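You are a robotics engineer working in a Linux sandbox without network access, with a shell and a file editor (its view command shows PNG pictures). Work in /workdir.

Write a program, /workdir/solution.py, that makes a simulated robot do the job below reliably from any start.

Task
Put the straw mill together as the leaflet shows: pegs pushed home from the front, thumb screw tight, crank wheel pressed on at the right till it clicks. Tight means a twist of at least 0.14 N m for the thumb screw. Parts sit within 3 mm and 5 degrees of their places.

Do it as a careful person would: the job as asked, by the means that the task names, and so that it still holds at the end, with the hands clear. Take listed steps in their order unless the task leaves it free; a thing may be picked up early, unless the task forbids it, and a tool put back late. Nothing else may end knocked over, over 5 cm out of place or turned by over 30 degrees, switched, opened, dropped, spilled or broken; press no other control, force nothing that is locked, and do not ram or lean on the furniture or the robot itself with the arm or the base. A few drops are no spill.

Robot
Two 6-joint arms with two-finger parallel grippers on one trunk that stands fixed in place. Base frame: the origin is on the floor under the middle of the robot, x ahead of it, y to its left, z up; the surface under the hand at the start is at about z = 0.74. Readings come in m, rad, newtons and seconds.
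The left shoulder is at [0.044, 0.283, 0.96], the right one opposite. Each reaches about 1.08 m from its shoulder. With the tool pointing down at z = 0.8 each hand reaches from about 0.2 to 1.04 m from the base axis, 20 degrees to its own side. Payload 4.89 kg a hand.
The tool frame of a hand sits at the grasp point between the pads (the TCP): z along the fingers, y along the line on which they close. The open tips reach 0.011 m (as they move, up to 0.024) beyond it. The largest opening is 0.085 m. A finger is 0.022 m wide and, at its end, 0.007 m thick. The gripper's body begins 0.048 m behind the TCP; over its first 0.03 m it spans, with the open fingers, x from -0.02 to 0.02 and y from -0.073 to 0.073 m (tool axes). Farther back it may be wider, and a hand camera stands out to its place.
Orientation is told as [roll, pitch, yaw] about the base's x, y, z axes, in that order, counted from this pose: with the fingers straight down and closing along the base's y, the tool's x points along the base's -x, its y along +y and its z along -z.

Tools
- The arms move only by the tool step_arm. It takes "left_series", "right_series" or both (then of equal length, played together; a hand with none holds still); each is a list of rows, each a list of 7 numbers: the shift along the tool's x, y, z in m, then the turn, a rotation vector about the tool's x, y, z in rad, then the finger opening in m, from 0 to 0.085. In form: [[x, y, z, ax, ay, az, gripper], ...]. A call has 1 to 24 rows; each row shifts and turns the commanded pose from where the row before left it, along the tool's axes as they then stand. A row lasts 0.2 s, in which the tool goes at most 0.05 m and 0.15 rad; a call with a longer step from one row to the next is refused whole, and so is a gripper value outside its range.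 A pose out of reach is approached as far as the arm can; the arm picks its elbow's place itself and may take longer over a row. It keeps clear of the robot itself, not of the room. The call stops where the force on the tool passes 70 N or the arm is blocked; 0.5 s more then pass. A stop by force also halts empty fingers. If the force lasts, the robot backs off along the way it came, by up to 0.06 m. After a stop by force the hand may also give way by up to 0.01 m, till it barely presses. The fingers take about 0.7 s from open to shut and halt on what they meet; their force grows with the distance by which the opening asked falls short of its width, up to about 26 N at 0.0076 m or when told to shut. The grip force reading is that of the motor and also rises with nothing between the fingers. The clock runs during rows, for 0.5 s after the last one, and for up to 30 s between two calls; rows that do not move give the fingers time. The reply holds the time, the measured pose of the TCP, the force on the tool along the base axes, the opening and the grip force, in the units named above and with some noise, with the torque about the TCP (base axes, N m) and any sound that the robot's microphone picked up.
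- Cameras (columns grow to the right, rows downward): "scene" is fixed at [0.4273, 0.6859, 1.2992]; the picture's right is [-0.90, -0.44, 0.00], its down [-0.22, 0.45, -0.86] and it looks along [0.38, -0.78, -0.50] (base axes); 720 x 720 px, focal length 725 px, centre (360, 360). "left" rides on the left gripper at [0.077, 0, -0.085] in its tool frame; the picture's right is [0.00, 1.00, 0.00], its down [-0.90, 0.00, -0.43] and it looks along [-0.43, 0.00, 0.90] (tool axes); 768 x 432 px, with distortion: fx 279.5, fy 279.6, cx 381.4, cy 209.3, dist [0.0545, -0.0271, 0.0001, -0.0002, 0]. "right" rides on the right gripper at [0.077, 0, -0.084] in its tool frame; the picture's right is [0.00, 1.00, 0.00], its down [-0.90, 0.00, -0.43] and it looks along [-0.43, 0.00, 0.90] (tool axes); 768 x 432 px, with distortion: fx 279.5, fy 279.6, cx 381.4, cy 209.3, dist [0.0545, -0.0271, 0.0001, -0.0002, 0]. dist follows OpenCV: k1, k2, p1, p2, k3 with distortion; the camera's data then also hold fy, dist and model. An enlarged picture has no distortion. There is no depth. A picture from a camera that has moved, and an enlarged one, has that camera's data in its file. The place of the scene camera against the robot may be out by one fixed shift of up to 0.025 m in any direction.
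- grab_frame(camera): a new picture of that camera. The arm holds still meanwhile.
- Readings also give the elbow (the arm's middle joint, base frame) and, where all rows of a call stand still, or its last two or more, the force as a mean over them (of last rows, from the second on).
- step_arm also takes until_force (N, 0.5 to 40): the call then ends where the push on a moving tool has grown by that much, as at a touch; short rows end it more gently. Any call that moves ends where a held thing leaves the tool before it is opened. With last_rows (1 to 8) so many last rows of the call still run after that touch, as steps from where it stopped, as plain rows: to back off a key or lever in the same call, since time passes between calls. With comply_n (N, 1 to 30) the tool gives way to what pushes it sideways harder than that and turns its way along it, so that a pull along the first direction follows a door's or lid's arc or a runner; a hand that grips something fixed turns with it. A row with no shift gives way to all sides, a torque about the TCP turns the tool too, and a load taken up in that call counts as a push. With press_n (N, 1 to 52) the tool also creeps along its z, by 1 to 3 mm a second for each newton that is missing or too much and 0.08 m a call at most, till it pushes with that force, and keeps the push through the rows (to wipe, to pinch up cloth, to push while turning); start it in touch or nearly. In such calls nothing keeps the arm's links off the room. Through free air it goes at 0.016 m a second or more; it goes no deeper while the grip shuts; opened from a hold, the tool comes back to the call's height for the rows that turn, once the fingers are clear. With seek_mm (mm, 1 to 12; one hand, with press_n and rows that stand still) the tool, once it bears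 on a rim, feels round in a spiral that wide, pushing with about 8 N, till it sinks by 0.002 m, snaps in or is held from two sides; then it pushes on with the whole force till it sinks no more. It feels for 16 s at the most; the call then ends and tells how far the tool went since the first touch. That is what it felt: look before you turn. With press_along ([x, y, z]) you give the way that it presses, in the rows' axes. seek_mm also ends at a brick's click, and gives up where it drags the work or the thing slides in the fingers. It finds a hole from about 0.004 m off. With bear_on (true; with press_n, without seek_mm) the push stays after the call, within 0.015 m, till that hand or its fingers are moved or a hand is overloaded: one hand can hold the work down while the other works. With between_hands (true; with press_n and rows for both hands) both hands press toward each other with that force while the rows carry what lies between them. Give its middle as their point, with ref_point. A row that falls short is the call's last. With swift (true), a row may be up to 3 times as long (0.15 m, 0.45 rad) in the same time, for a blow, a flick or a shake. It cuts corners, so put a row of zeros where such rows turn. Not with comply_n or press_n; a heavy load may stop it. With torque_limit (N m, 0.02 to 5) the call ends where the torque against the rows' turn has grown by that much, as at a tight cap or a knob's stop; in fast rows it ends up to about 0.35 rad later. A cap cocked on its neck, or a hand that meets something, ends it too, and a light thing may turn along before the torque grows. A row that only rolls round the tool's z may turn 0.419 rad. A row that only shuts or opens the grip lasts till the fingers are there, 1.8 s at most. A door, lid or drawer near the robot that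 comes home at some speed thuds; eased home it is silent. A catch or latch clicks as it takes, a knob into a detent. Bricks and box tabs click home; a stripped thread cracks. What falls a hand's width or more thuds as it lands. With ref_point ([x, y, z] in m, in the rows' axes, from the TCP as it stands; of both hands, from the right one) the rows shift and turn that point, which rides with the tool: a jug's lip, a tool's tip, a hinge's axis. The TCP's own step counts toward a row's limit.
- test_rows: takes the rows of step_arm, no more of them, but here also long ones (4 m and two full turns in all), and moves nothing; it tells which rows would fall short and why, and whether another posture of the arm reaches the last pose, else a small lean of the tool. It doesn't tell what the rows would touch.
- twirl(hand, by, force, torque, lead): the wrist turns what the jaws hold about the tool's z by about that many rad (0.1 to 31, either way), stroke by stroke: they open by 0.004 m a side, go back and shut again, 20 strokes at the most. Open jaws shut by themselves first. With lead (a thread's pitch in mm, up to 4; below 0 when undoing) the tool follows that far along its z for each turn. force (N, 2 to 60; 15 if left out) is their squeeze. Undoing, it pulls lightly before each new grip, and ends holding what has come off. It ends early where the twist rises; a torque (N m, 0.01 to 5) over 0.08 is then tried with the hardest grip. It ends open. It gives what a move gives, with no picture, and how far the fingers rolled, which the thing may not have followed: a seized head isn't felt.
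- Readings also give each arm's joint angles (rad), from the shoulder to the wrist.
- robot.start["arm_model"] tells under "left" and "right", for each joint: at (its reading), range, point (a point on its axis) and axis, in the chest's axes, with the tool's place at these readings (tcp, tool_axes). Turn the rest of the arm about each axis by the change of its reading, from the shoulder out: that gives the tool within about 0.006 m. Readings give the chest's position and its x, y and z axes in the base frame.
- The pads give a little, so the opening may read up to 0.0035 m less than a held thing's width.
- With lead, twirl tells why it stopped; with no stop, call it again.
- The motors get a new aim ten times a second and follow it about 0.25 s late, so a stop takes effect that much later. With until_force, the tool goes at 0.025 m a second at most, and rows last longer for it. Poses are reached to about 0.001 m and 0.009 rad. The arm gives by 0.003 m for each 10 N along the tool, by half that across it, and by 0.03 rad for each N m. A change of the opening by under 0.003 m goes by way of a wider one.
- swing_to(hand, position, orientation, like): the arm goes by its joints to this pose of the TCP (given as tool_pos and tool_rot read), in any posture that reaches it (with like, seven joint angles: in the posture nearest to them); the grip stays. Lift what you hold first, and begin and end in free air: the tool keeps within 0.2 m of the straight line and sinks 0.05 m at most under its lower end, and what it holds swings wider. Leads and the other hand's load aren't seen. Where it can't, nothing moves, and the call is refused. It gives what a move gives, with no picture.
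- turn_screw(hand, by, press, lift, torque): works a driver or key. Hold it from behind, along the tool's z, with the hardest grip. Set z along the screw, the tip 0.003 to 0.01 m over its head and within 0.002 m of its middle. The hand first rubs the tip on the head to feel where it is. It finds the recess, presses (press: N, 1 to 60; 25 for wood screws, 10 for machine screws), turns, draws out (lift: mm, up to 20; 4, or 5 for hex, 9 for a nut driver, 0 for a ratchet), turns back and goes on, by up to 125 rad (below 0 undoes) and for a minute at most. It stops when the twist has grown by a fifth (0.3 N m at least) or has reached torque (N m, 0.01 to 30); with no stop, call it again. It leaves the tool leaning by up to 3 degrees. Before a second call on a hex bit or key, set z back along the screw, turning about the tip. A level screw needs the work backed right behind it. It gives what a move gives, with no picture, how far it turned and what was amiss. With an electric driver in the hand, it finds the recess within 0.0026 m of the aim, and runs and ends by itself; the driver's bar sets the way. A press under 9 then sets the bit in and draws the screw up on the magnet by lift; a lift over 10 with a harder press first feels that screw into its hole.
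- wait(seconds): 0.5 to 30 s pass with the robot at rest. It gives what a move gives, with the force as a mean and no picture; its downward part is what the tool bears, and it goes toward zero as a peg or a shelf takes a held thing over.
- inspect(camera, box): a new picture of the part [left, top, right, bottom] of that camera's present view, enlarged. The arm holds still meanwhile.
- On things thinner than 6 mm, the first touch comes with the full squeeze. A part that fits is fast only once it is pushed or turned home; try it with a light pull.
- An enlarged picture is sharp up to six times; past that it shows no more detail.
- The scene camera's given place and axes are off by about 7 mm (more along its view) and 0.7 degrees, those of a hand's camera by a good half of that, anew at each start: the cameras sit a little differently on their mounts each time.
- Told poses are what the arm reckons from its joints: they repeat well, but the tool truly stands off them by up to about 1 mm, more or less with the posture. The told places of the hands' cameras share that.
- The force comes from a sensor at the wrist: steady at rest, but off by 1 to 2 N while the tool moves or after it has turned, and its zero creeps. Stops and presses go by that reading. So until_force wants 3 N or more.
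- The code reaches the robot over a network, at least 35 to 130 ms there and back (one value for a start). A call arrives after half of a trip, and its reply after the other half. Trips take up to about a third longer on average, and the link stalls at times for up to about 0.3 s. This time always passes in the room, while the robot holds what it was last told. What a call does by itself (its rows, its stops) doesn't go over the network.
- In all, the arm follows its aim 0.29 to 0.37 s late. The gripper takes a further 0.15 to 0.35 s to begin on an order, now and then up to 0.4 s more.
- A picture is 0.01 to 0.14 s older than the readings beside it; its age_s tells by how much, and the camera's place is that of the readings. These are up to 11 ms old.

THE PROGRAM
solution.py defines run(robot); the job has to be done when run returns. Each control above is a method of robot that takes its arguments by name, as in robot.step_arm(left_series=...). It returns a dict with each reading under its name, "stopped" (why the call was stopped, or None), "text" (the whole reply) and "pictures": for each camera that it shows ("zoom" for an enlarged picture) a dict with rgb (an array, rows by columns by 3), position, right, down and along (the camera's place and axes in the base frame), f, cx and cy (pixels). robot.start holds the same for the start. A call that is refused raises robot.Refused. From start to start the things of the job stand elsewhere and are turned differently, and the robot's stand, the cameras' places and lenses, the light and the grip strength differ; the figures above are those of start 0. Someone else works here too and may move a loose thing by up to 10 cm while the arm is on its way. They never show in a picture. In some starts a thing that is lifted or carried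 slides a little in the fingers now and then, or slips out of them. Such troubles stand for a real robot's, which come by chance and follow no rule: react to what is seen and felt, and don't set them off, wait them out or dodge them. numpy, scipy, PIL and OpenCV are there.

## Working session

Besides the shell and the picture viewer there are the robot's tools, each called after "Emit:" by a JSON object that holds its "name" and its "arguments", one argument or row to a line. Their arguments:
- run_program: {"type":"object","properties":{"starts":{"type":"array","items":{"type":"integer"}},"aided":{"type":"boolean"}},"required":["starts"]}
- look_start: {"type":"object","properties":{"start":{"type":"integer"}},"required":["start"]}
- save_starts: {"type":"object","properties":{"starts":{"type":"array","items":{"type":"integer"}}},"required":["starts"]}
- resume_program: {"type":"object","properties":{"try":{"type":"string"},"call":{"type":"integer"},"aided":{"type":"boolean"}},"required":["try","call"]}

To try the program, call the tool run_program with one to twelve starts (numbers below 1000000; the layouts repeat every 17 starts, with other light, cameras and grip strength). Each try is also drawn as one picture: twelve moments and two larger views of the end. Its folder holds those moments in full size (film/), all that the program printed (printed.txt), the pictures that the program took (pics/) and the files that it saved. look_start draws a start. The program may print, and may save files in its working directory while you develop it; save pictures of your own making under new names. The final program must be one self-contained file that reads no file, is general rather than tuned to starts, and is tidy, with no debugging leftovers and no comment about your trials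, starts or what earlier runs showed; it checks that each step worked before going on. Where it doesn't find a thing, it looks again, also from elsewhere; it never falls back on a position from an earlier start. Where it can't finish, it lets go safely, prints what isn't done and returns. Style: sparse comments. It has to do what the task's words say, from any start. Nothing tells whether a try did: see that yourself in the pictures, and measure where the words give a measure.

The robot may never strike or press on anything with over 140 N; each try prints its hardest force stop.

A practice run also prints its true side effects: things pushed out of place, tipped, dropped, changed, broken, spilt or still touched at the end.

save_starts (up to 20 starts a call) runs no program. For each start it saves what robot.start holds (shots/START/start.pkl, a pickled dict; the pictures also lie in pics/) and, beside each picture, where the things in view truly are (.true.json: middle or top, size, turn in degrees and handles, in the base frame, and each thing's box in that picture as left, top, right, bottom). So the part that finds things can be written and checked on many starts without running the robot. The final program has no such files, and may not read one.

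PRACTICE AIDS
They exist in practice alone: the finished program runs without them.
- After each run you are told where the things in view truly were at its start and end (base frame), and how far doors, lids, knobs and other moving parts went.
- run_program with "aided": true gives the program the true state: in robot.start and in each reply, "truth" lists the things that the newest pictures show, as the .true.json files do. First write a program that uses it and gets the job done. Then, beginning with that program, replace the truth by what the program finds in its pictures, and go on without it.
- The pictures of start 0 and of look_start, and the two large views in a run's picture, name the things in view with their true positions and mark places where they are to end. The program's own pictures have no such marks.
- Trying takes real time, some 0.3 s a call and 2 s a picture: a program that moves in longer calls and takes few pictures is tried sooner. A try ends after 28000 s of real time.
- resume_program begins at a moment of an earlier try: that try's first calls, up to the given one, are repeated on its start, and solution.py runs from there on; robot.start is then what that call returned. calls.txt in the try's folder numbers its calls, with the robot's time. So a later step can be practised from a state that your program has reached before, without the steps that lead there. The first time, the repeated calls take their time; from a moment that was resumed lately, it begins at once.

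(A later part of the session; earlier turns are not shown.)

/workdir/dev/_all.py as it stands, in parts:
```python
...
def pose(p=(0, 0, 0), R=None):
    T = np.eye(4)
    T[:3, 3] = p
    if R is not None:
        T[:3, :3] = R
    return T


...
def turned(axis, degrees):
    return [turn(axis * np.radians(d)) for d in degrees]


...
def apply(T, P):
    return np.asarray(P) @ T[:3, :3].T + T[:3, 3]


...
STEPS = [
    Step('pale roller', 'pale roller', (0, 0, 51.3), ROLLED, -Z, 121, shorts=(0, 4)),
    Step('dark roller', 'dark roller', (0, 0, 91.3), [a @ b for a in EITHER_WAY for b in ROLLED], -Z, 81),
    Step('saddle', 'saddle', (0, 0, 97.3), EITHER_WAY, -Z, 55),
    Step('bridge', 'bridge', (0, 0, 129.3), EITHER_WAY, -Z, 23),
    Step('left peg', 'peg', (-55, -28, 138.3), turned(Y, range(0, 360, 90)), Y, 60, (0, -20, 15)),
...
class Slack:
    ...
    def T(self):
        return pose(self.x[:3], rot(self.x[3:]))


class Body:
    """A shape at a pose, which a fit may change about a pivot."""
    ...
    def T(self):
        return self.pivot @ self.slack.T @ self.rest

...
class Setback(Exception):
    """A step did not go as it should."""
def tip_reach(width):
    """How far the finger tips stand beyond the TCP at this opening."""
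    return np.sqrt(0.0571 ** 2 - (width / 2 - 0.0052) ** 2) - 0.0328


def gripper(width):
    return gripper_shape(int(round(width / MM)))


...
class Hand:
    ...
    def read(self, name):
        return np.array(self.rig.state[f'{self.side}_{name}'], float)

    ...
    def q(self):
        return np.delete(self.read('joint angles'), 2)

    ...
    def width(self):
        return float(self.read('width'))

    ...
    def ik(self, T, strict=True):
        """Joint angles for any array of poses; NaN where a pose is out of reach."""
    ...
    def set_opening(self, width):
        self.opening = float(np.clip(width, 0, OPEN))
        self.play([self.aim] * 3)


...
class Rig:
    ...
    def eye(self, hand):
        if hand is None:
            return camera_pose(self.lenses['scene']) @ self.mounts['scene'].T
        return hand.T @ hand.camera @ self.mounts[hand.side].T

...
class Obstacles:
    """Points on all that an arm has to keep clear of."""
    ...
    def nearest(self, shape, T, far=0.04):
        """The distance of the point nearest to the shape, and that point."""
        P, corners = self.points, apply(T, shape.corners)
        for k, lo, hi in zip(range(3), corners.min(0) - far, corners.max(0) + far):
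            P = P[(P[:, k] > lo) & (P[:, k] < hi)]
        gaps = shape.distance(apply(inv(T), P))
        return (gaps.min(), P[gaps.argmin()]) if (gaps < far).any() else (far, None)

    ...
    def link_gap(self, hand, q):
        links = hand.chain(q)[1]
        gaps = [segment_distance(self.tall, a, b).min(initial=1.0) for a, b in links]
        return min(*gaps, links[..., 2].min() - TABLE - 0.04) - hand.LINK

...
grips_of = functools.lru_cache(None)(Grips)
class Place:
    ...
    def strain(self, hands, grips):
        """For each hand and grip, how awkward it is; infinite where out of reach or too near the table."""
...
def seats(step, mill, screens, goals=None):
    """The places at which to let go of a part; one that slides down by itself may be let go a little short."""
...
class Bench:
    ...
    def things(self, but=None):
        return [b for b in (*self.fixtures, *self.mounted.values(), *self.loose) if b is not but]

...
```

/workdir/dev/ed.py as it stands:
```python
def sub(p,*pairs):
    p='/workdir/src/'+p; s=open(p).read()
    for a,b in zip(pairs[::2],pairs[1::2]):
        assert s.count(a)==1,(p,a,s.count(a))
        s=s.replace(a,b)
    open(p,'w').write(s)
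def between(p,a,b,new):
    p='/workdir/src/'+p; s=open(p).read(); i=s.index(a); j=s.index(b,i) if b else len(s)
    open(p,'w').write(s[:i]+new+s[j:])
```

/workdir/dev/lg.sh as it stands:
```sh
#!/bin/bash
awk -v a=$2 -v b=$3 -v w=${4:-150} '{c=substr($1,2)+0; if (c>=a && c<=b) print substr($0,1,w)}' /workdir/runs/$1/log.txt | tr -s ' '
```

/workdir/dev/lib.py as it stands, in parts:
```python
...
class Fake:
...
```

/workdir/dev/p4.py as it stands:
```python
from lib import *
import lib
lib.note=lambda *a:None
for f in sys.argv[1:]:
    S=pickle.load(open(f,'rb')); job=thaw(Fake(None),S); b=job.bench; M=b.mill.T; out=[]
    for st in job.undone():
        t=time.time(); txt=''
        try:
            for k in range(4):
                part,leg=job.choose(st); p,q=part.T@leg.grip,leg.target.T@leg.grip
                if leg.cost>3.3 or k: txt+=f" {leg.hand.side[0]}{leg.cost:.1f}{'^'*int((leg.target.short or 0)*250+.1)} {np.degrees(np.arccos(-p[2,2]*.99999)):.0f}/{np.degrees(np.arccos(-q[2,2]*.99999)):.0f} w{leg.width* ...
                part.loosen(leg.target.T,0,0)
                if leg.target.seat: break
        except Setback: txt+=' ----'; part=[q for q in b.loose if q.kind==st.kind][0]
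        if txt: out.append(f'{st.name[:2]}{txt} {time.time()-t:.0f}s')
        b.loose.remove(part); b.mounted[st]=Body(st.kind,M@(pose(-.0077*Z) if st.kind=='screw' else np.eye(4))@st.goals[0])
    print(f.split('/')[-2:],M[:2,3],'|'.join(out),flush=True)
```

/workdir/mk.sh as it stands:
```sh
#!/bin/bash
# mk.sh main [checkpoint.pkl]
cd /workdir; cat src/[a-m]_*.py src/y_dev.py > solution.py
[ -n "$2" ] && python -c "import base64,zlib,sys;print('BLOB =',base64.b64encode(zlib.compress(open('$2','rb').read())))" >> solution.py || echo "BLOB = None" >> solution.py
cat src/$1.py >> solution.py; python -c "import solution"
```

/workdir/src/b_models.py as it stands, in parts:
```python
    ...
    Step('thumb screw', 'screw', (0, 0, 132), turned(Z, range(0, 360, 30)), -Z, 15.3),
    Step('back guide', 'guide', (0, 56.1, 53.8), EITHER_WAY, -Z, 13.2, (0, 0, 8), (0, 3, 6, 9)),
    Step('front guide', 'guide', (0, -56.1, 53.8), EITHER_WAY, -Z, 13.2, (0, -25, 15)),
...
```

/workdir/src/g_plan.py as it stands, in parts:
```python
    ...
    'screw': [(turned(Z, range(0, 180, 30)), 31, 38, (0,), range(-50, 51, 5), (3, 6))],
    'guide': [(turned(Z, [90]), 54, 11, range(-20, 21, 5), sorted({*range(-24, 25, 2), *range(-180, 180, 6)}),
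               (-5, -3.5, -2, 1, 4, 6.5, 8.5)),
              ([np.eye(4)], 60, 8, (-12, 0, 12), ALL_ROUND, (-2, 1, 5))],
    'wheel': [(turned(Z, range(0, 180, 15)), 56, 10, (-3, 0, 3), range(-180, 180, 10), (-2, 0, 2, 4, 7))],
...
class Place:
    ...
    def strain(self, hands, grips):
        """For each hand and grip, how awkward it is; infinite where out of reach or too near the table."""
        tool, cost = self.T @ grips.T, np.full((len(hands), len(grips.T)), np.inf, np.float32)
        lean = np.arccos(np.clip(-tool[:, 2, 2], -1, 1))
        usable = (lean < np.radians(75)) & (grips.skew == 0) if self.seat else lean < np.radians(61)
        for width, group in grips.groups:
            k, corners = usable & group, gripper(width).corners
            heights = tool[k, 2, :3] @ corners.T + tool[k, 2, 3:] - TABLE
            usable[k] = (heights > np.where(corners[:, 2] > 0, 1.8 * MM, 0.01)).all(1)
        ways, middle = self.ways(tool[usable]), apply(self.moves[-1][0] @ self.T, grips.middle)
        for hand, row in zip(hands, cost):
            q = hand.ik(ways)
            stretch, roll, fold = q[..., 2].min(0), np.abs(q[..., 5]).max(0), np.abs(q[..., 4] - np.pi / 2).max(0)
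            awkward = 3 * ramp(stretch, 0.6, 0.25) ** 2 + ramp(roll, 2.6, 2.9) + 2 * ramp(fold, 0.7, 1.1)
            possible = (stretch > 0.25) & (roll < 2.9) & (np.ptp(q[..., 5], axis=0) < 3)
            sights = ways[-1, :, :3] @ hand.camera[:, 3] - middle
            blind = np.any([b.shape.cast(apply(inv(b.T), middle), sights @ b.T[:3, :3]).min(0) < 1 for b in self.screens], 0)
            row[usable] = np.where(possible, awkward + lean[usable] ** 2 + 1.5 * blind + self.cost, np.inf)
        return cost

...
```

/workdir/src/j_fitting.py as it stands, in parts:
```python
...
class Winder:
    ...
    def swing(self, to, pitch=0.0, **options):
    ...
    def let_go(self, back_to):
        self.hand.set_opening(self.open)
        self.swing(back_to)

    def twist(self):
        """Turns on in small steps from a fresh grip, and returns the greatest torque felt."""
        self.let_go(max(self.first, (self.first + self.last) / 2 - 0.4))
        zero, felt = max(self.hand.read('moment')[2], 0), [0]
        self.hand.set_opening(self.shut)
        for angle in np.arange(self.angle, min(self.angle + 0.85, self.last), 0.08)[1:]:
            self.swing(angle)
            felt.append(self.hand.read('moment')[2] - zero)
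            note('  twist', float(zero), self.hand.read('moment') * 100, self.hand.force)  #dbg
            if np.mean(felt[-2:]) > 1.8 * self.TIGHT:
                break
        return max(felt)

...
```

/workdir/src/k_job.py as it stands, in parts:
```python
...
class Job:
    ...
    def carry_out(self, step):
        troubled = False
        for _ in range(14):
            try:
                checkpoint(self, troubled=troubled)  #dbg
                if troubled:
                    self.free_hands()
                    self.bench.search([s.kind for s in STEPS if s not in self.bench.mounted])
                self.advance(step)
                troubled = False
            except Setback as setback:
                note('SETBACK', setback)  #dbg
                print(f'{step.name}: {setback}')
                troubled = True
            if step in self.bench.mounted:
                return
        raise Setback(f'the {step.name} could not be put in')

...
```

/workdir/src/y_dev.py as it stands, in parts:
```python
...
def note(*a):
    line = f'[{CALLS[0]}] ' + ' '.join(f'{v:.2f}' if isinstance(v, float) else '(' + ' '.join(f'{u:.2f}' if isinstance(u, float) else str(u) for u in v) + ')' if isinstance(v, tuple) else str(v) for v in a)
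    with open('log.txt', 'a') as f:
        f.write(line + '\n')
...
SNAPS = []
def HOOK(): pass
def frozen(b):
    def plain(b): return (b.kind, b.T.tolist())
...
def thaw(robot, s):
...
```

```bash
cd /workdir/dev && python - <<'E'
from ed import *
sub('g_plan.py',"""    'guide': [(turned(Z, [90]), 54, 11, range(-20, 21, 5), sorted({*range(-24, 25, 2), *range(-180, 180, 6)}),
               (-5, -3.5, -2, 1, 4, 6.5, 8.5)),
""","""    'guide': [(turned(Z, [90]), 54, 11, range(-20, 21, 10), range(-180, 180, 6), (-2, 1, 4, 6.5, 8.5)),
              (turned(Z, [90]), 54, 11, (-21, -18, -15, 15, 18, 21), range(-20, 21), (-5, -3.5, -2, 1)),
""","possible = (stretch > 0.25)","possible = (stretch > 0.2)")
E
time python p4.py cks/8.pkl cks/4.pkl cks/6.pkl cks/1.pkl cks/11.pkl ../runs/018_start12/ck04?.pkl
```

```text
['cks', '8.pkl'] [ 0.89 -0.03] sa r3.5 30/30 w12 1s|br r7.2 14/14 w36k r1.2 30/30 w32 1s|ba l15.4 6/6 w54 r12.0^^ 18/18 w54 21s|cr r4.0 40/50 w56 2s
['cks', '4.pkl'] [ 0.89 -0.08] pa l4.5^ 9/19 w40 4s|ba l11.1 0/0 w54 r7.9^^ 14/14 w54 12s|cr r3.9 40/52 w56 1s
['cks', '6.pkl'] [ 0.89 -0.13] pa r3.4 19/7 w40 3s|br r5.1 40/40 w32 0s|ba r6.5^^ 12/12 w54 8s|cr r3.8 40/52 w56 1s
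['cks', '1.pkl'] [ 0.84 -0.08] sa l3.4 30/30 w12 0s|ba l7.5 0/0 w54 r4.3 0/0 w54 8s|fr r11.0 19/19 w58k r0.6 12/12 w54 2s|cr r3.9 40/52 w56 1s
['cks', '11.pkl'] [ 0.89 -0.03] sa l11.6 31/31 w16k l4.7 30/30 w12 2s|ba ---- 12s|cr r4.0 40/50 w56 1s
['018_start12', 'ck044.pkl'] [ 0.84 -0.03] ba r5.4 6/6 w54 2s|cr r4.0 40/50 w56 1s
real	1m59.238s
user	3m37.396s
sys	0m1.882s
```

```bash
cd /workdir/dev && cat > q2.py <<'E'
from lib import *
import lib
lib.note=lambda *a:None
for f in sys.argv[1:]:
    S=pickle.load(open(f,'rb')); job=thaw(Fake(None),S); b=job.bench; M=b.mill.T
    print(f,M[:3,3]*1000,[h.shoulder*1000 for h in job.rig.hands],[(x.kind,x.T[:3,3]) for x in b.fixtures if x.kind=='leaflet'])
    for st in STEPS[:7]:
        b.loose.remove([q for q in b.loose if q.kind==st.kind][0]); b.mounted[st]=Body(st.kind,M@(pose(-.0077*Z) if st.kind=='screw' else np.eye(4))@st.goals[0])
    ob=Obstacles(b.things(),b.clutter); g=grips_of('guide'); h=job.rig.hands[0]
    for p in seats(STEPS[7],M,[b.mill])[::2]:
        c=p.strain(job.rig.hands,g)[0]; res=[]
        for k in np.where(np.isfinite(c)&(g.width<.055))[0]:
            tool=p.T@g.T[k]; lean=np.degrees(np.arccos(-tool[2,2]*.999999))
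            if lean>25: continue
            ways=p.ways(tool); gap,pt=ob.nearest(gripper(g.width[k]+p.margin),ways[0])
            if gap>0: res.append((round(gap*1000,1),round(lean),(apply(g.T[k],Z*tip_reach(.054))*1000).round(0)[1:].tolist(),round(float(c[k]),1),round(float(g.cost[k]),1),round(min(ob.link_gap(h,q) for q in h.ik(ways))*1000)))
        print(p.short,[str(r).replace('np.float64','') for r in sorted(res)[::-1][:4]])
E
python q2.py cks/8.pkl cks/11.pkl cks/16.pkl cks/4.pkl
```

```text
cks/8.pkl [889.39 -29.5  739.78] [array([  59.8, -419.9,  959.9]), array([ 59.8, 420.1, 959.9])] [('leaflet', array([ 1.1 , -0.03,  0.74]))]
0.0 []
0.003 []
0.006 ['((0.8), 18, [19.0, 16.0], 4.9, 2.8, 71)', '((0.1), 18, [20.0, 14.0], 4.9, 2.3, 70)']
0.009000000000000001 ['((2.6), 18, [19.0, 16.0], 5.8, 2.8, 74)', '((2.2), 18, [20.0, 14.0], 5.8, 2.3, 73)', '((1.5), 18, [20.0, 13.0], 5.8, 2.0, 72)', '((1.0), 19, [19.0, 16.0], 5.1, 2.7, 73)']
cks/11.pkl [890.4  -29.01 739.11] [array([  60.1, -420.1,  960. ]), array([ 60.1, 419.9, 960. ])] [('leaflet', array([ 1.02, -0.05,  0.74]))]
0.0 []
0.003 []
0.006 []
0.009000000000000001 ['((1.0), 19, [19.0, 16.0], 5.3, 2.7, 73)', '((0.9), 18, [16.0, 16.0], 5.7, 2.6, 74)', '((0.8), 18, [19.0, 13.0], 5.8, 2.0, 72)', '((0.7), 17, [14.0, 16.0], 5.8, 2.5, 76)']
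cks/16.pkl [890.83 -30.52 739.65] [array([  60.1, -419.9,  960.1]), array([ 60.1, 420.1, 960.1])] [('leaflet', array([ 1.11, -0.15,  0.74]))]
0.0 []
0.003 []
0.006 ['((0.8), 18, [19.0, 16.0], 4.9, 2.8, 71)']
0.009000000000000001 ['((2.6), 18, [19.0, 16.0], 5.8, 2.8, 74)', '((1.0), 19, [19.0, 16.0], 5.3, 2.7, 73)', '((0.9), 18, [16.0, 16.0], 5.6, 2.6, 74)', '((0.8), 18, [19.0, 13.0], 5.8, 2.0, 72)']
cks/4.pkl [889.27 -79.54 739.7 ] [array([  60.1, -419.8,  959.9]), array([ 60.1, 420.2, 959.9])] [('leaflet', array([ 1.07, -0.2 ,  0.74]))]
0.0 ['((1.4), 13, [14.0, 16.0], 1.9, 2.5, 71)', '((0.7), 13, [15.0, 13.0], 2.0, 1.7, 68)', '((0.4), 16, [20.0, 16.0], 0.9, 2.8, 68)', '((0.4), 14, [17.0, 14.0], 1.7, 2.2, 69)']
0.003 ['((1.9), 15, [17.0, 16.0], 1.9, 2.7, 72)', '((1.9), 14, [14.0, 16.0], 2.1, 2.5, 73)', '((1.9), 12, [14.0, 16.0], 3.9, 2.6, 75)', '((1.8), 13, [14.0, 16.0], 2.8, 2.5, 74)']
0.006 ['((4.3), 12, [14.0, 16.0], 4.8, 2.6, 78)', '((4.1), 14, [14.0, 16.0], 3.0, 2.5, 76)', '((4.1), 13, [14.0, 16.0], 3.7, 2.5, 77)', '((2.9), 12, [14.0, 14.0], 4.8, 2.1, 77)']
0.009000000000000001 ['((6.7), 12, [14.0, 16.0], 5.7, 2.6, 81)', '((6.5), 13, [14.0, 16.0], 4.6, 2.5, 80)', '((6.2), 14, [14.0, 16.0], 3.9, 2.5, 79)', '((5.3), 12, [14.0, 14.0], 5.7, 2.1, 80)']
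```

```bash
cd /workdir/dev && python - <<'E'
from ed import *
sub('g_plan.py',"""(turned(Z, [90]), 54, 11, (-21, -18, -15, 15, 18, 21), range(-20, 21), (-5, -3.5, -2, 1)),""",
"""(turned(Z, (90, 270)), 54, 11, range(11, 24), range(-20, -7), (-5, -3.5, -2)),""")
sub('b_models.py',"(0, 3, 6, 9)","(0, 4, 7, 9.5)")
E
python q2.py cks/8.pkl cks/11.pkl cks/16.pkl cks/4.pkl | cut -c1-200
```

```text
cks/8.pkl [889.39 -29.5  739.78] [array([  59.8, -419.9,  959.9]), array([ 59.8, 420.1, 959.9])] [('leaflet', array([ 1.1 , -0.03,  0.74]))]
0.0 []
0.004 []
0.007 ['((1.5), 18, [19.0, 16.0], 5.2, 2.1, 72)', '((0.9), 19, [21.0, 16.0], 5.0, 2.1, 71)', '((0.8), 18, [20.0, 14.0], 5.2, 1.7, 71)', '((0.8), 18, [18.0, 16.0], 5.2, 2.1, 72)']
0.0095 ['((2.8), 19, [21.0, 16.0], 5.8, 2.1, 74)', '((2.6), 18, [20.0, 14.0], 5.9, 1.7, 74)', '((2.6), 18, [18.0, 16.0], 5.9, 2.1, 75)', '((2.5), 18, [19.0, 16.0], 5.9, 2.1, 75)']
cks/11.pkl [890.4  -29.01 739.11] [array([  60.1, -420.1,  960. ]), array([ 60.1, 419.9, 960. ])] [('leaflet', array([ 1.02, -0.05,  0.74]))]
0.0 []
0.004 []
0.007 ['((0.9), 19, [21.0, 16.0], 5.2, 2.1, 71)', '((0.8), 18, [18.0, 16.0], 5.2, 2.1, 72)', '((0.2), 19, [22.0, 14.0], 5.2, 1.8, 70)', '((0.2), 19, [20.0, 16.0], 5.0, 2.1, 71)']
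0.0095 ['((2.8), 19, [21.0, 16.0], 6.0, 2.1, 74)', '((2.6), 18, [18.0, 16.0], 5.9, 2.1, 75)', '((2.1), 19, [20.0, 16.0], 5.8, 2.1, 74)', '((1.9), 19, [22.0, 14.0], 6.0, 1.8, 72)']
cks/16.pkl [890.83 -30.52 739.65] [array([  60.1, -419.9,  960.1]), array([ 60.1, 420.1, 960.1])] [('leaflet', array([ 1.11, -0.15,  0.74]))]
0.0 []
0.004 []
0.007 ['((1.5), 18, [19.0, 16.0], 5.2, 2.1, 72)', '((0.9), 19, [21.0, 16.0], 5.2, 2.1, 71)', '((0.8), 18, [18.0, 16.0], 5.2, 2.1, 72)', '((0.2), 19, [22.0, 14.0], 5.2, 1.8, 70)']
0.0095 ['((2.8), 19, [21.0, 16.0], 6.0, 2.1, 74)', '((2.6), 18, [18.0, 16.0], 5.9, 2.1, 75)', '((2.5), 18, [19.0, 16.0], 5.9, 2.1, 75)', '((2.1), 19, [20.0, 16.0], 5.7, 2.1, 74)']
cks/4.pkl [889.27 -79.54 739.7 ] [array([  60.1, -419.8,  959.9]), array([ 60.1, 420.2, 959.9])] [('leaflet', array([ 1.07, -0.2 ,  0.74]))]
0.0 ['((2.0), 11, [10.0, 16.0], 3.0, 2.3, 73)', '((1.5), 12, [11.0, 16.0], 2.2, 2.2, 72)', '((1.4), 13, [14.0, 16.0], 1.9, 2.2, 71)', '((1.4), 13, [13.0, 16.0], 1.7, 2.2, 71)']
0.004 ['((5.2), 11, [10.0, 16.0], 4.2, 2.3, 77)', '((4.6), 11, [11.0, 16.0], 4.2, 2.2, 77)', '((4.4), 12, [11.0, 16.0], 3.4, 2.2, 76)', '((4.0), 11, [12.0, 16.0], 4.2, 2.2, 77)']
0.007 ['((7.0), 11, [11.0, 16.0], 5.1, 2.2, 80)', '((7.0), 11, [10.0, 16.0], 5.1, 2.3, 80)', '((6.4), 12, [11.0, 16.0], 4.3, 2.2, 79)', '((6.4), 11, [12.0, 16.0], 5.1, 2.2, 80)']
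0.0095 ['((8.0), 11, [12.0, 16.0], 5.9, 2.2, 82)', '((7.5), 12, [13.0, 16.0], 5.6, 2.2, 81)', '((7.1), 12, [14.0, 16.0], 5.8, 2.2, 82)', '((7.0), 13, [13.0, 16.0], 4.6, 2.2, 80)']
```

```bash
cd /workdir && ./mk.sh probe8 runs/018_start8/ck289.pkl
```

```text
(no output)
```

Emit:
{"name": "resume_program", "arguments": {
  "try": "018_start8",
  "call": 289
}}

```text
start 8: the program ran to its end; ended at 1154 s after 297 calls; force stops 0; side effects: none; picture: runs/019_start8/film.png
truly, at the start (base frame, m): long pale roller middle [0.78, 0.192, 0.765], turned 64.0 degrees; short dark roller middle [0.853, 0.158, 0.765], turned 55.0 degrees; brass saddle middle [0.739, 0.008, 0.753], turned 103.0 degrees; beech bridge middle [0.957, -0.228, 0.749], turned 102.0 degrees; locking peg middle [0.715, -0.104, 0.749], turned 72.0 degrees; straw guide middle [0.76, 0.337, 0.75], turned -140.0 degrees; locking peg middle [0.839, -0.172, 0.749], turned -105.0 degrees; straw guide middle [0.954, 0.27, 0.75], turned 98.0 degrees; thumb screw middle [0.9, -0.382, 0.762], turned -136.0 degrees; crank wheel middle [0.808, -0.351, 0.76], turned -66.0 degrees; screw block middle [0.927, -0.358, 0.752], turned -78.0 degrees; beaded caul middle [0.76, -0.605, 0.747], turned -90.0 degrees; beaded caul middle [0.852, -0.605, 0.747], turned -90.0 degrees
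truly, at the end (base frame, m): long pale roller middle [0.89, -0.039, 0.792], turned 0.0 degrees; short dark roller middle [0.891, -0.03, 0.832], turned 0.0 degrees; brass saddle middle [0.89, -0.03, 0.85], turned -90.0 degrees; beech bridge middle [0.89, -0.03, 0.878], turned -90.0 degrees; locking peg middle [0.88, -0.085, 0.878], turned -89.0 degrees; straw guide middle [0.946, -0.03, 0.804], turned 89.0 degrees; locking peg middle [0.88, 0.025, 0.878], turned -91.0 degrees; straw guide middle [0.954, 0.27, 0.75], turned 98.0 degrees; thumb screw middle [0.89, -0.03, 0.886], turned 160.0 degrees; crank wheel middle [0.808, -0.351, 0.76], turned -66.0 degrees; roller rest middle [0.819, 0.179, 0.745], turned -121.0 degrees; straw mill leaflet middle [1.193, -0.025, 0.873], turned -89.0 degrees
```

```bash
cd /workdir; cat runs/019_start8/printed.txt | head; dev/lg.sh 019_start8 289 700 130 | grep -v twist | head -120
```

```text
[306] refit wheel (0.97 595) [ 0.2 0.4 -0. -4.6 -8.8 -3.7]
[306] refit guide (0.98 1707) [ 0.2 -0.1 -1.1 -0.4 -4.2 -1.3]
[306] refit guide (0.99 1033) [ 0.1 -0.2 -0.9 -2.1 7.7 -0.6]
[306] found screw 1.19 [ 865.7 -409.7 752.5]
[306] search 0 []
[306] plan thumb screw right 1.99 seat 0.00 [ 0. 10.2 55.6] 31.00 0.00
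[310] refit screw (0.85 201) [ 1.1 0.5 -0.1 -0.8 0.1 10.5]
[313] closed 31.20 29.70 [0. 0.1 0. ] [-1. 0.5 0. ]
[315] sight screw (0.97 163) [ 0.2 0.4 -0.2] [-3. -9.5 1.7]
[319] sight screw (0.91 167) (0.97 136) [-0.3 1.1 -0.8] [-1.3 -8.2 0.6] mill (0.98 124) (0.99 162) [ 0.4 -0.1 0.4]
[322] sight screw (0.92 167) (0.98 134) [ 0.2 -0.2 -0. ] [ 0.8 0.6 -0.4] mill (0.99 132) (0.99 163) [ 0.6 -0.3 0.3]
[323] aim [ 0.1 0.4 -1.8]
[324] entered 3.98 [-0.8 0.2 -0.9]
[325] in [-0. -0.3 -0.2] [-0.7 -0.5 4.3] False 
[325] strokes -1.20 1.40
[327] examine peg 0.95 110 [-55. -28.1 137.3] [-0.1 -0.8 -0.6]
[327] examine peg 0.89 110 [ 54.6 -27.9 136.9] [ 0.3 6.8 -1.4]
[327] stroke 0.28 True 31.20 [-4.5 5.2 3.8] [-80. -55. 0.]
[332] examine peg 0.96 108 [-55.2 -28. 137.2] [ 0.1 -0.2 -0.1]
[332] examine peg 0.96 113 [ 54.9 -27.9 137.1] [ 1.7 4.3 -0.5]
[332] stroke 0.80 True 32.00 [-6.8 8.2 -0.4] [-121. -96. 9.]
[337] examine peg 0.95 109 [-55.7 -28.1 137. ] [ -0.2 -12.3 -0.2]
[337] examine peg 0.96 117 [ 55.4 -28.3 137.2] [ 0.3 1. -0. ]
[337] stroke 1.31 True 31.60 [-7. 8.1 1.1] [-126. -89. 6.]
[342] examine peg 0.97 109 [-56. -28. 137.] [ 0.3 -1.7 -0.5]
[342] examine peg 0.96 119 [ 55.7 -28.5 137.4] [0.1 0.2 0.2]
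[342] stroke 1.83 True 31.60 [-5.8 9. -1.1] [-129. -100. 3.]
[347] examine peg 0.96 109 [-56.1 -27.9 137. ] [ 0.1 -0.1 -0.4]
[347] examine peg 0.96 120 [ 56. -28.7 137.5] [ 0. 0. -0.]
[347] stroke 2.35 True 32.00 [-8.4 7.8 0.6] [-138. -99. 5.]
[352] examine peg 0.96 109 [-56.1 -27.9 137. ] [ 0. -0. -0.1]
[352] examine peg 0.96 120 [ 56.3 -28.8 137.6] [-0.1 0.1 0. ]
[352] stroke 2.86 False 32.00 [-6.1 9. -2.4] [-120. -103. 7.]
[370] examine peg 0.96 109 [-56.1 -27.9 137. ] [-0. -0. 0.]
[370] examine peg 0.96 120 [ 56.5 -29. 137.7] [ 0. -0.1 0.1]
[370] stroke 3.38 True 31.60 [-7.7 7.8 0.4] [-133. -103. 6.]
[375] examine peg 0.96 109 [-56. -27.9 137. ] [-0. -0. 0.]
[375] examine peg 0.96 120 [ 56.6 -29. 137.8] [ 0.1 0.1 -0.1]
[375] stroke 3.90 True 31.60 [-6.1 8.6 1.4] [-121. -97. 6.]
[380] examine peg 0.96 109 [-56.1 -27.9 137. ] [-0. 0. -0.1]
[380] examine peg 0.96 120 [ 56.8 -29.1 137.9] [-0.1 -0. 0. ]
[380] stroke 4.42 True 31.60 [-7.3 8.6 1.2] [-128. -97. 4.]
[385] examine peg 0.96 109 [-56.1 -27.9 137. ] [ 0. -0. -0.1]
[385] examine peg 0.96 120 [ 56.9 -29.2 137.9] [-0. -0. 0.1]
[385] stroke 4.93 True 31.60 [-6.6 9.2 0.5] [-126. -100. 6.]
[390] examine peg 0.97 109 [-56. -27.9 137. ] [-0. -0. -0.]
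[390] examine peg 0.96 120 [ 57.2 -29.3 138. ] [ 0.1 -0. 0. ]
[390] stroke 5.45 True 31.60 [-6.2 8.9 -1. ] [-119. -100. 6.]
[395] examine peg 0.97 109 [-56. -27.9 137. ] [ 0.1 -0.1 0.1]
[395] examine peg 0.96 120 [ 57.3 -29.4 138.1] [ 0. -0.1 0.1]
[395] stroke 5.97 True 31.60 [-6.6 7.3 -1.3] [-128. -100. 4.]
[400] examine peg 0.97 109 [-56. -27.9 137. ] [-0. 0. -0.2]
[400] examine peg 0.96 120 [ 57.3 -29.4 138.1] [-0. 0.1 -0. ]
[400] stroke 6.49 False 31.60 [-6.4 9.3 -2.6] [-122. -101. 9.]
[418] examine peg 0.96 109 [-56. -27.9 137. ] [-0. 0. 0.1]
[418] examine peg 0.96 120 [ 57.4 -29.5 138.2] [0.1 0.1 0.2]
[418] stroke 7.00 True 31.60 [-7.9 8. 1.2] [-131. -100. 7.]
[423] examine peg 0.96 110 [-55.8 -28. 136.9] [-0.3 0.8 0.3]
[423] examine peg 0.94 120 [ 57.6 -29.5 138.3] [-0.1 0.9 -0.4]
[423] stroke 7.20 False 31.60 [-5.9 -0.1 -0.7] [-35. -37. -55.]
[441] examine peg 0.96 109 [-55.8 -28. 136.9] [-0. 0.2 -0.2]
[441] examine peg 0.96 120 [ 57.4 -29.4 138.2] [-0.4 0. -0.2]
[441] stroke 7.20 False 31.60 [-1.4 -1.7 -0.6] [ 6. -3. -29.]
[459] examine peg 0.96 109 [-55.9 -27.9 137. ] [ 0.1 -0.1 -0.1]
[459] examine peg 0.95 120 [ 57.2 -29.3 138.1] [-0.1 -0.1 0.1]
[459] stroke 7.20 False 31.60 [-0.1 0.7 0.8] [ 2. 2. -24.]
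[477] examine peg 0.96 109 [-55.9 -27.9 136.9] [ 0. 0.1 -0. ]
[477] examine peg 0.97 120 [ 57. -29.1 138. ] [-0. 0. 0.]
[477] stroke 7.20 False 31.20 [0.9 0.5 0.4] [ -3. -8. -27.]
[495] examine peg 0.95 109 [-55.9 -27.9 136.9] [ 0. -0. -0.]
[495] examine peg 0.95 120 [ 56.9 -29.1 137.9] [ 0. 0.1 -0.1]
[495] stroke 7.20 False 31.60 [-2.6 -0.9 0.4] [-10. -5. -26.]
[513] examine peg 0.96 109 [-55.9 -27.9 136.9] [-0.1 0.1 0.1]
[513] examine peg 0.95 120 [ 56.8 -29. 137.9] [ 0. -0. 0.1]
[513] stroke 7.20 False 31.60 [-1.1 0.4 0. ] [ 6. 0. -23.]
[531] examine screw 0.93 342 [ -0.4 -0. 124.5] [0. 0. 0.4]
[531] plan back guide left 14.56 [ 729. -189.7 740. ] None [ 0. 1.4 24.4] 54.00 0.00
[535] refit guide (0.98 347) [ 0.1 -1.3 -0.1 -1.4 0.5 -3.5]
[538] closed 54.00 30.40 [ 0. -0.1 0. ] [ 0.3 0.1 -0. ]
[542] down [ 0.6 -0. -0.2] [ 0.5 -0.8 0.8]
[545] refit guide (0.97 347) [ 0.4 -0.3 -0.1 -0.4 -3.4 6.7]
[545] plan back guide right 11.20 seat 0.01 [ 0. 13.7 33.3] 54.00 0.00
[549] refit guide (0.98 347) [ 0.7 -0.5 0.1 -6.6 0.1 -1.3]
[552] closed 54.00 30.50 [-0.2 -0.3 -0.2] [ 0.1 -0.1 0.4]
[554] sight guide (0.84 323) [-0.3 0.2 -0.3] [ 1.5 -2.9 -0.8]
[558] sight guide (0.00 0) (0.99 34) [ 2.3 0.1 -1. ] [ 1.1 4.6 -1. ] mill (0.96 9) (0.98 315) [0.3 0.2 0.4]
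[561] sight guide (0.00 0) (0.99 44) [ 0.5 -0. 0.4] [ 0.6 0. -0.1] mill (1.00 1) (0.98 331) [-0.1 0.1 -0.1]
[562] aim [-1. -0.1 -0.8]
[563] entered 4.63 [-0.2 -0.1 -0.6]
[564] in [-0.7 0.5 -8.5] [-0.4 0.5 -0.6] False 
[568] examine guide 0.99 80 [ 0.1 56.1 53.9] [ 0.2 -0.8 -1.9]
[586] examine pale roller 0.92 820 [-0.4 -0. 51.5] [0. 0. 0.1]
[586] examine dark roller 0.92 773 [ 0.1 0.7 91.4] [-0. -0. 0.]
[586] examine saddle 0.96 232 [-0.5 0.2 97.2] [ 0.6 -0. 0. ]
[586] examine bridge 0.95 1734 [ -0.3 0.1 129.2] [ 0.5 -0.1 -0.5]
[586] examine peg 0.91 958 [-55.3 -28.2 137.4] [1. 0.6 0.1]
[586] examine peg 0.90 967 [ 55.4 -28.3 137.4] [-0.5 1.1 3.8]
[586] examine screw 0.90 1511 [ -0.4 0.4 124.3] [ 0.4 0.2 -2.2]
[586] examine guide 0.96 782 [ 0. 56.1 54.2] [-0.8 0.7 0.6]
```

```bash
cd /workdir && dev/lg.sh 019_start8 400 531 130 | grep -v examine | awk '/twist/{printf "%s %s| ", $3, $0; next}{print ""; print}' | sed -e 's/\[[0-9]*\] twist [0-9.]* //g' | cut -c1-600; grep -A22 '^\[421\]' runs/019_start8/replies.txt | grep -v left_ | cut -c1-250
```

```text
[400] stroke 6.49 False 31.60 [-6.4 9.3 -2.6] [-122. -101. 9.]
0.00 [-28. -40. -21.] [-2. 3.1 0.9]| 0.00 [-35. -41. -21.] [-1.7 3.9 2. ]| 0.00 [-36. -52. -23.] [-2.6 4.1 1.3]| 0.00 [-36. -53. -26.] [-2.3 4. 1.1]| 0.00 [-42. -55. -28.] [-3.2 4.6 1.2]| 0.00 [-51. -60. -25.] [-2.5 4.5 0.8]| 0.00 [-55. -76. -28.] [-3.3 5.4 1. ]| 0.00 [-58. -62. -27.] [-2.9 4.8 1.4]| 0.00 [-62. -81. -31.] [-3.6 5.1 1.2]| 0.00 [-65. -76. -26.] [-4.4 5.9 0.8]| 
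[418] stroke 7.00 True 31.60 [-7.9 8. 1.2] [-131. -100. 7.]

[423] stroke 7.20 False 31.60 [-5.9 -0.1 -0.7] [-35. -37. -55.]
0.00 [-32. -40. -2.] [-2. 3.2 1.6]| 0.00 [-37. -47. 5.] [-2.2 4.1 1.7]| 0.00 [-46. -38. 9.] [-7.3 1.6 1.9]| 0.00 [-49. -60. 0.] [-4.9 1.9 1.6]| 0.00 [-50. -41. 2.] [-3.7 3.2 1.6]| 0.00 [-53. -63. -14.] [-3.5 4. 0.9]| 0.00 [-54. -57. 5.] [-6.6 1.8 0.7]| 0.00 [-58. -65. -9.] [-7.6 3.3 1.3]| 0.00 [-65. -69. 2.] [-3.9 2.4 0.4]| 0.00 [-72. -71. 0.] [-4.3 4.6 1.2]| 
[441] stroke 7.20 False 31.60 [-1.4 -1.7 -0.6] [ 6. -3. -29.]
0.00 [-28. -37. 10.] [-1.3 2.1 0.6]| 0.00 [-28. -45. 11.] [-0.2 1. 1.3]| 0.00 [-44. -37. 12.] [-7.7 0.5 1.9]| 0.00 [-40. -43. 4.] [-3.7 -0.2 1.7]| 0.00 [-33. -56. 14.] [-2. 2.4 0.9]| 0.00 [-54. -60. 1.] [-2.5 3. 0.5]| 0.00 [-68. -56. -1.] [-5.4 1.3 0.8]| 0.00 [-61. -68. 0.] [-5.7 3.3 0.7]| 0.00 [-63. -76. 5.] [-2.7 2.8 1.4]| 0.00 [-74. -83. -3.] [-2.2 5.1 1.4]| 
[459] stroke 7.20 False 31.60 [-0.1 0.7 0.8] [ 2. 2. -24.]
0.00 [-41. -40. 12.] [1.9 2. 1.6]| 0.00 [-52. -45. 3.] [-0.2 1.5 3.1]| 0.00 [-54. -40. 9.] [-5.3 -0.6 2.7]| 0.00 [-47. -47. -1.] [-3.6 -0.1 3. ]| 0.00 [-56. -53. 1.] [-1.3 3.2 3. ]| 0.00 [-66. -55. -3.] [-2.5 2.6 2.5]| 0.00 [-58. -51. -6.] [-7.7 0.5 2.7]| 0.00 [-63. -58. -5.] [-5.8 2.8 2.8]| 0.00 [-75. -67. 2.] [-2.4 2.5 1.6]| 0.00 [-74. -75. -4.] [-2.3 4.5 2.5]| 
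[477] stroke 7.20 False 31.20 [0.9 0.5 0.4] [ -3. -8. -27.]
0.00 [-31. -30. 2.] [-6. 0.3 1.9]| 0.00 [-28. -46. 19.] [-1.8 3.4 1.6]| 0.00 [-45. -28. 14.] [-7.5 1. 1.9]| 0.00 [-40. -45. 3.] [-7.6 1.6 1.5]| 0.00 [-41. -59. 5.] [-3.6 3. 1. ]| 0.00 [-62. -60. 9.] [-3.7 2.9 1.1]| 0.00 [-52. -54. 5.] [-6.5 4.1 1.2]| 0.00 [-64. -57. -6.] [-8.5 3.3 1.6]| 0.00 [-66. -70. 3.] [-4.5 3.6 1.3]| 0.00 [-73. -69. 8.] [-6. 5.1 1.7]| 
[495] stroke 7.20 False 31.60 [-2.6 -0.9 0.4] [-10. -5. -26.]
0.00 [-33. -36. 14.] [-0.6 3.6 2.2]| 0.00 [-37. -39. 13.] [-3.9 2.9 2.4]| 0.00 [-44. -39. 9.] [-6. 0.7 3. ]| 0.00 [-41. -43. 3.] [-6.6 1.2 2.5]| 0.00 [-46. -56. 6.] [-3.7 4. 2. ]| 0.00 [-63. -55. 2.] [-3.5 3.4 2.2]| 0.00 [-61. -45. 5.] [-9.2 2.5 1.4]| 0.00 [-55. -56. 2.] [-6.4 3.6 1.6]| 0.00 [-65. -72. 1.] [-4.4 4.2 1.1]| 0.00 [-73. -71. 3.] [-4.5 5. 2.2]| 
[513] stroke 7.20 False 31.60 [-1.1 0.4 0. ] [ 6. 0. -23.]
0.00 [-24. -38. 20.] [-1.2 2.7 2. ]| 0.00 [-29. -34. 23.] [-2.1 1.9 2.4]| 0.00 [-38. -35. 15.] [-5.6 0.2 3. ]| 0.00 [-36. -46. 8.] [-5.4 0.9 2.6]| 0.00 [-42. -49. 12.] [-5.2 3.4 2.3]| 0.00 [-52. -51. 7.] [-2.4 2.8 3. ]| 0.00 [-57. -48. 13.] [-8.2 1.9 2.4]| 0.00 [-62. -59. 2.] [-6.2 3.4 1.2]| 0.00 [-57. -62. 9.] [-3. 3.8 1.7]| 0.00 [-69. -65. 7.] [-4.9 5.4 1.9]| 
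[531] plan back guide left 14.56 [ 729. -189.7 740. ] None [ 0. 1.4 24.4] 54.00 0.00
[421] step_arm {'right_series': 3}
clock: 858.3
right_tool_pos: [0.8921, -0.0385, 0.9178]
right_tool_rot: [0.001, -0.504, 1.724]
right_ft_force: [-1.9, -0.8, 0.0]
right_mean force: [-1.14, -0.5, 0.04]
right_moment: [0.05, -0.01, -0.02]
right_width: 0.0316
right_gripper_force: 29.5
right_joint angles: [0.152, 1.155, 0.0, 0.419, 1.573, 1.066, -1.573]
right_elbow: [0.4431, -0.354, 1.1309]
right joints allow a turn about the tool's z of: [4.538, -1.396]
chest position: [-0.0002, 0.0001, 0.9599]
chest axes: [[1.0, 0.0, 0.0], [0.0, 1.0, 0.0], [0.0, 0.0, 1.0]]
```

```bash
cd /workdir/dev && python - <<'E'
from ed import *
between('j_fitting.py',"    def twist(self):",None,'''    def torque(self):
        return (self.hand.read('moment') + np.cross((self.hand.T - self.axis)[:3, 3], self.hand.force))[2]

    def twist(self):
        """Turns on a little from a fresh grip. Returns the torque that falls away as the fingers then open."""
        self.let_go((self.first + self.last) / 2 - 0.12)
        self.hand.set_opening(self.shut)
        self.swing(self.angle + 0.24)
        held = self.torque()
        self.hand.set_opening(self.open)
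        note('  twist', held - self.torque(), self.hand.force)  #dbg
        return held - self.torque()

    def is_tight(self):
        felt = [self.twist()]
        while len(felt) < 5 and felt[-1] > 0.4 * self.TIGHT:
            felt.append(self.twist())
            if min(felt[-2:]) > 1.25 * self.TIGHT:
                return True
        return False

    def tighten(self):
        for _ in range(50):
            free = self.swing(self.last, self.PITCH, torque_limit=0.1)
            note('  stroke', self.sunk * 1000, free, self.hand.width * 1000, self.hand.force, self.hand.read('moment') * 100)  #dbg
            if not free and self.is_tight():
                return
            if self.sunk > 0.011:
                break
            self.let_go(self.first)
            self.hand.set_opening(self.shut)
        raise Setback('the thumb screw does not get tight')
''')
sub('k_job.py',"for _ in range(14):","for _ in range(9):")
sub('y_dev.py',"def HOOK(): pass\n","")
E
cd .. && ./mk.sh probe5
```

```text
(no output)
```

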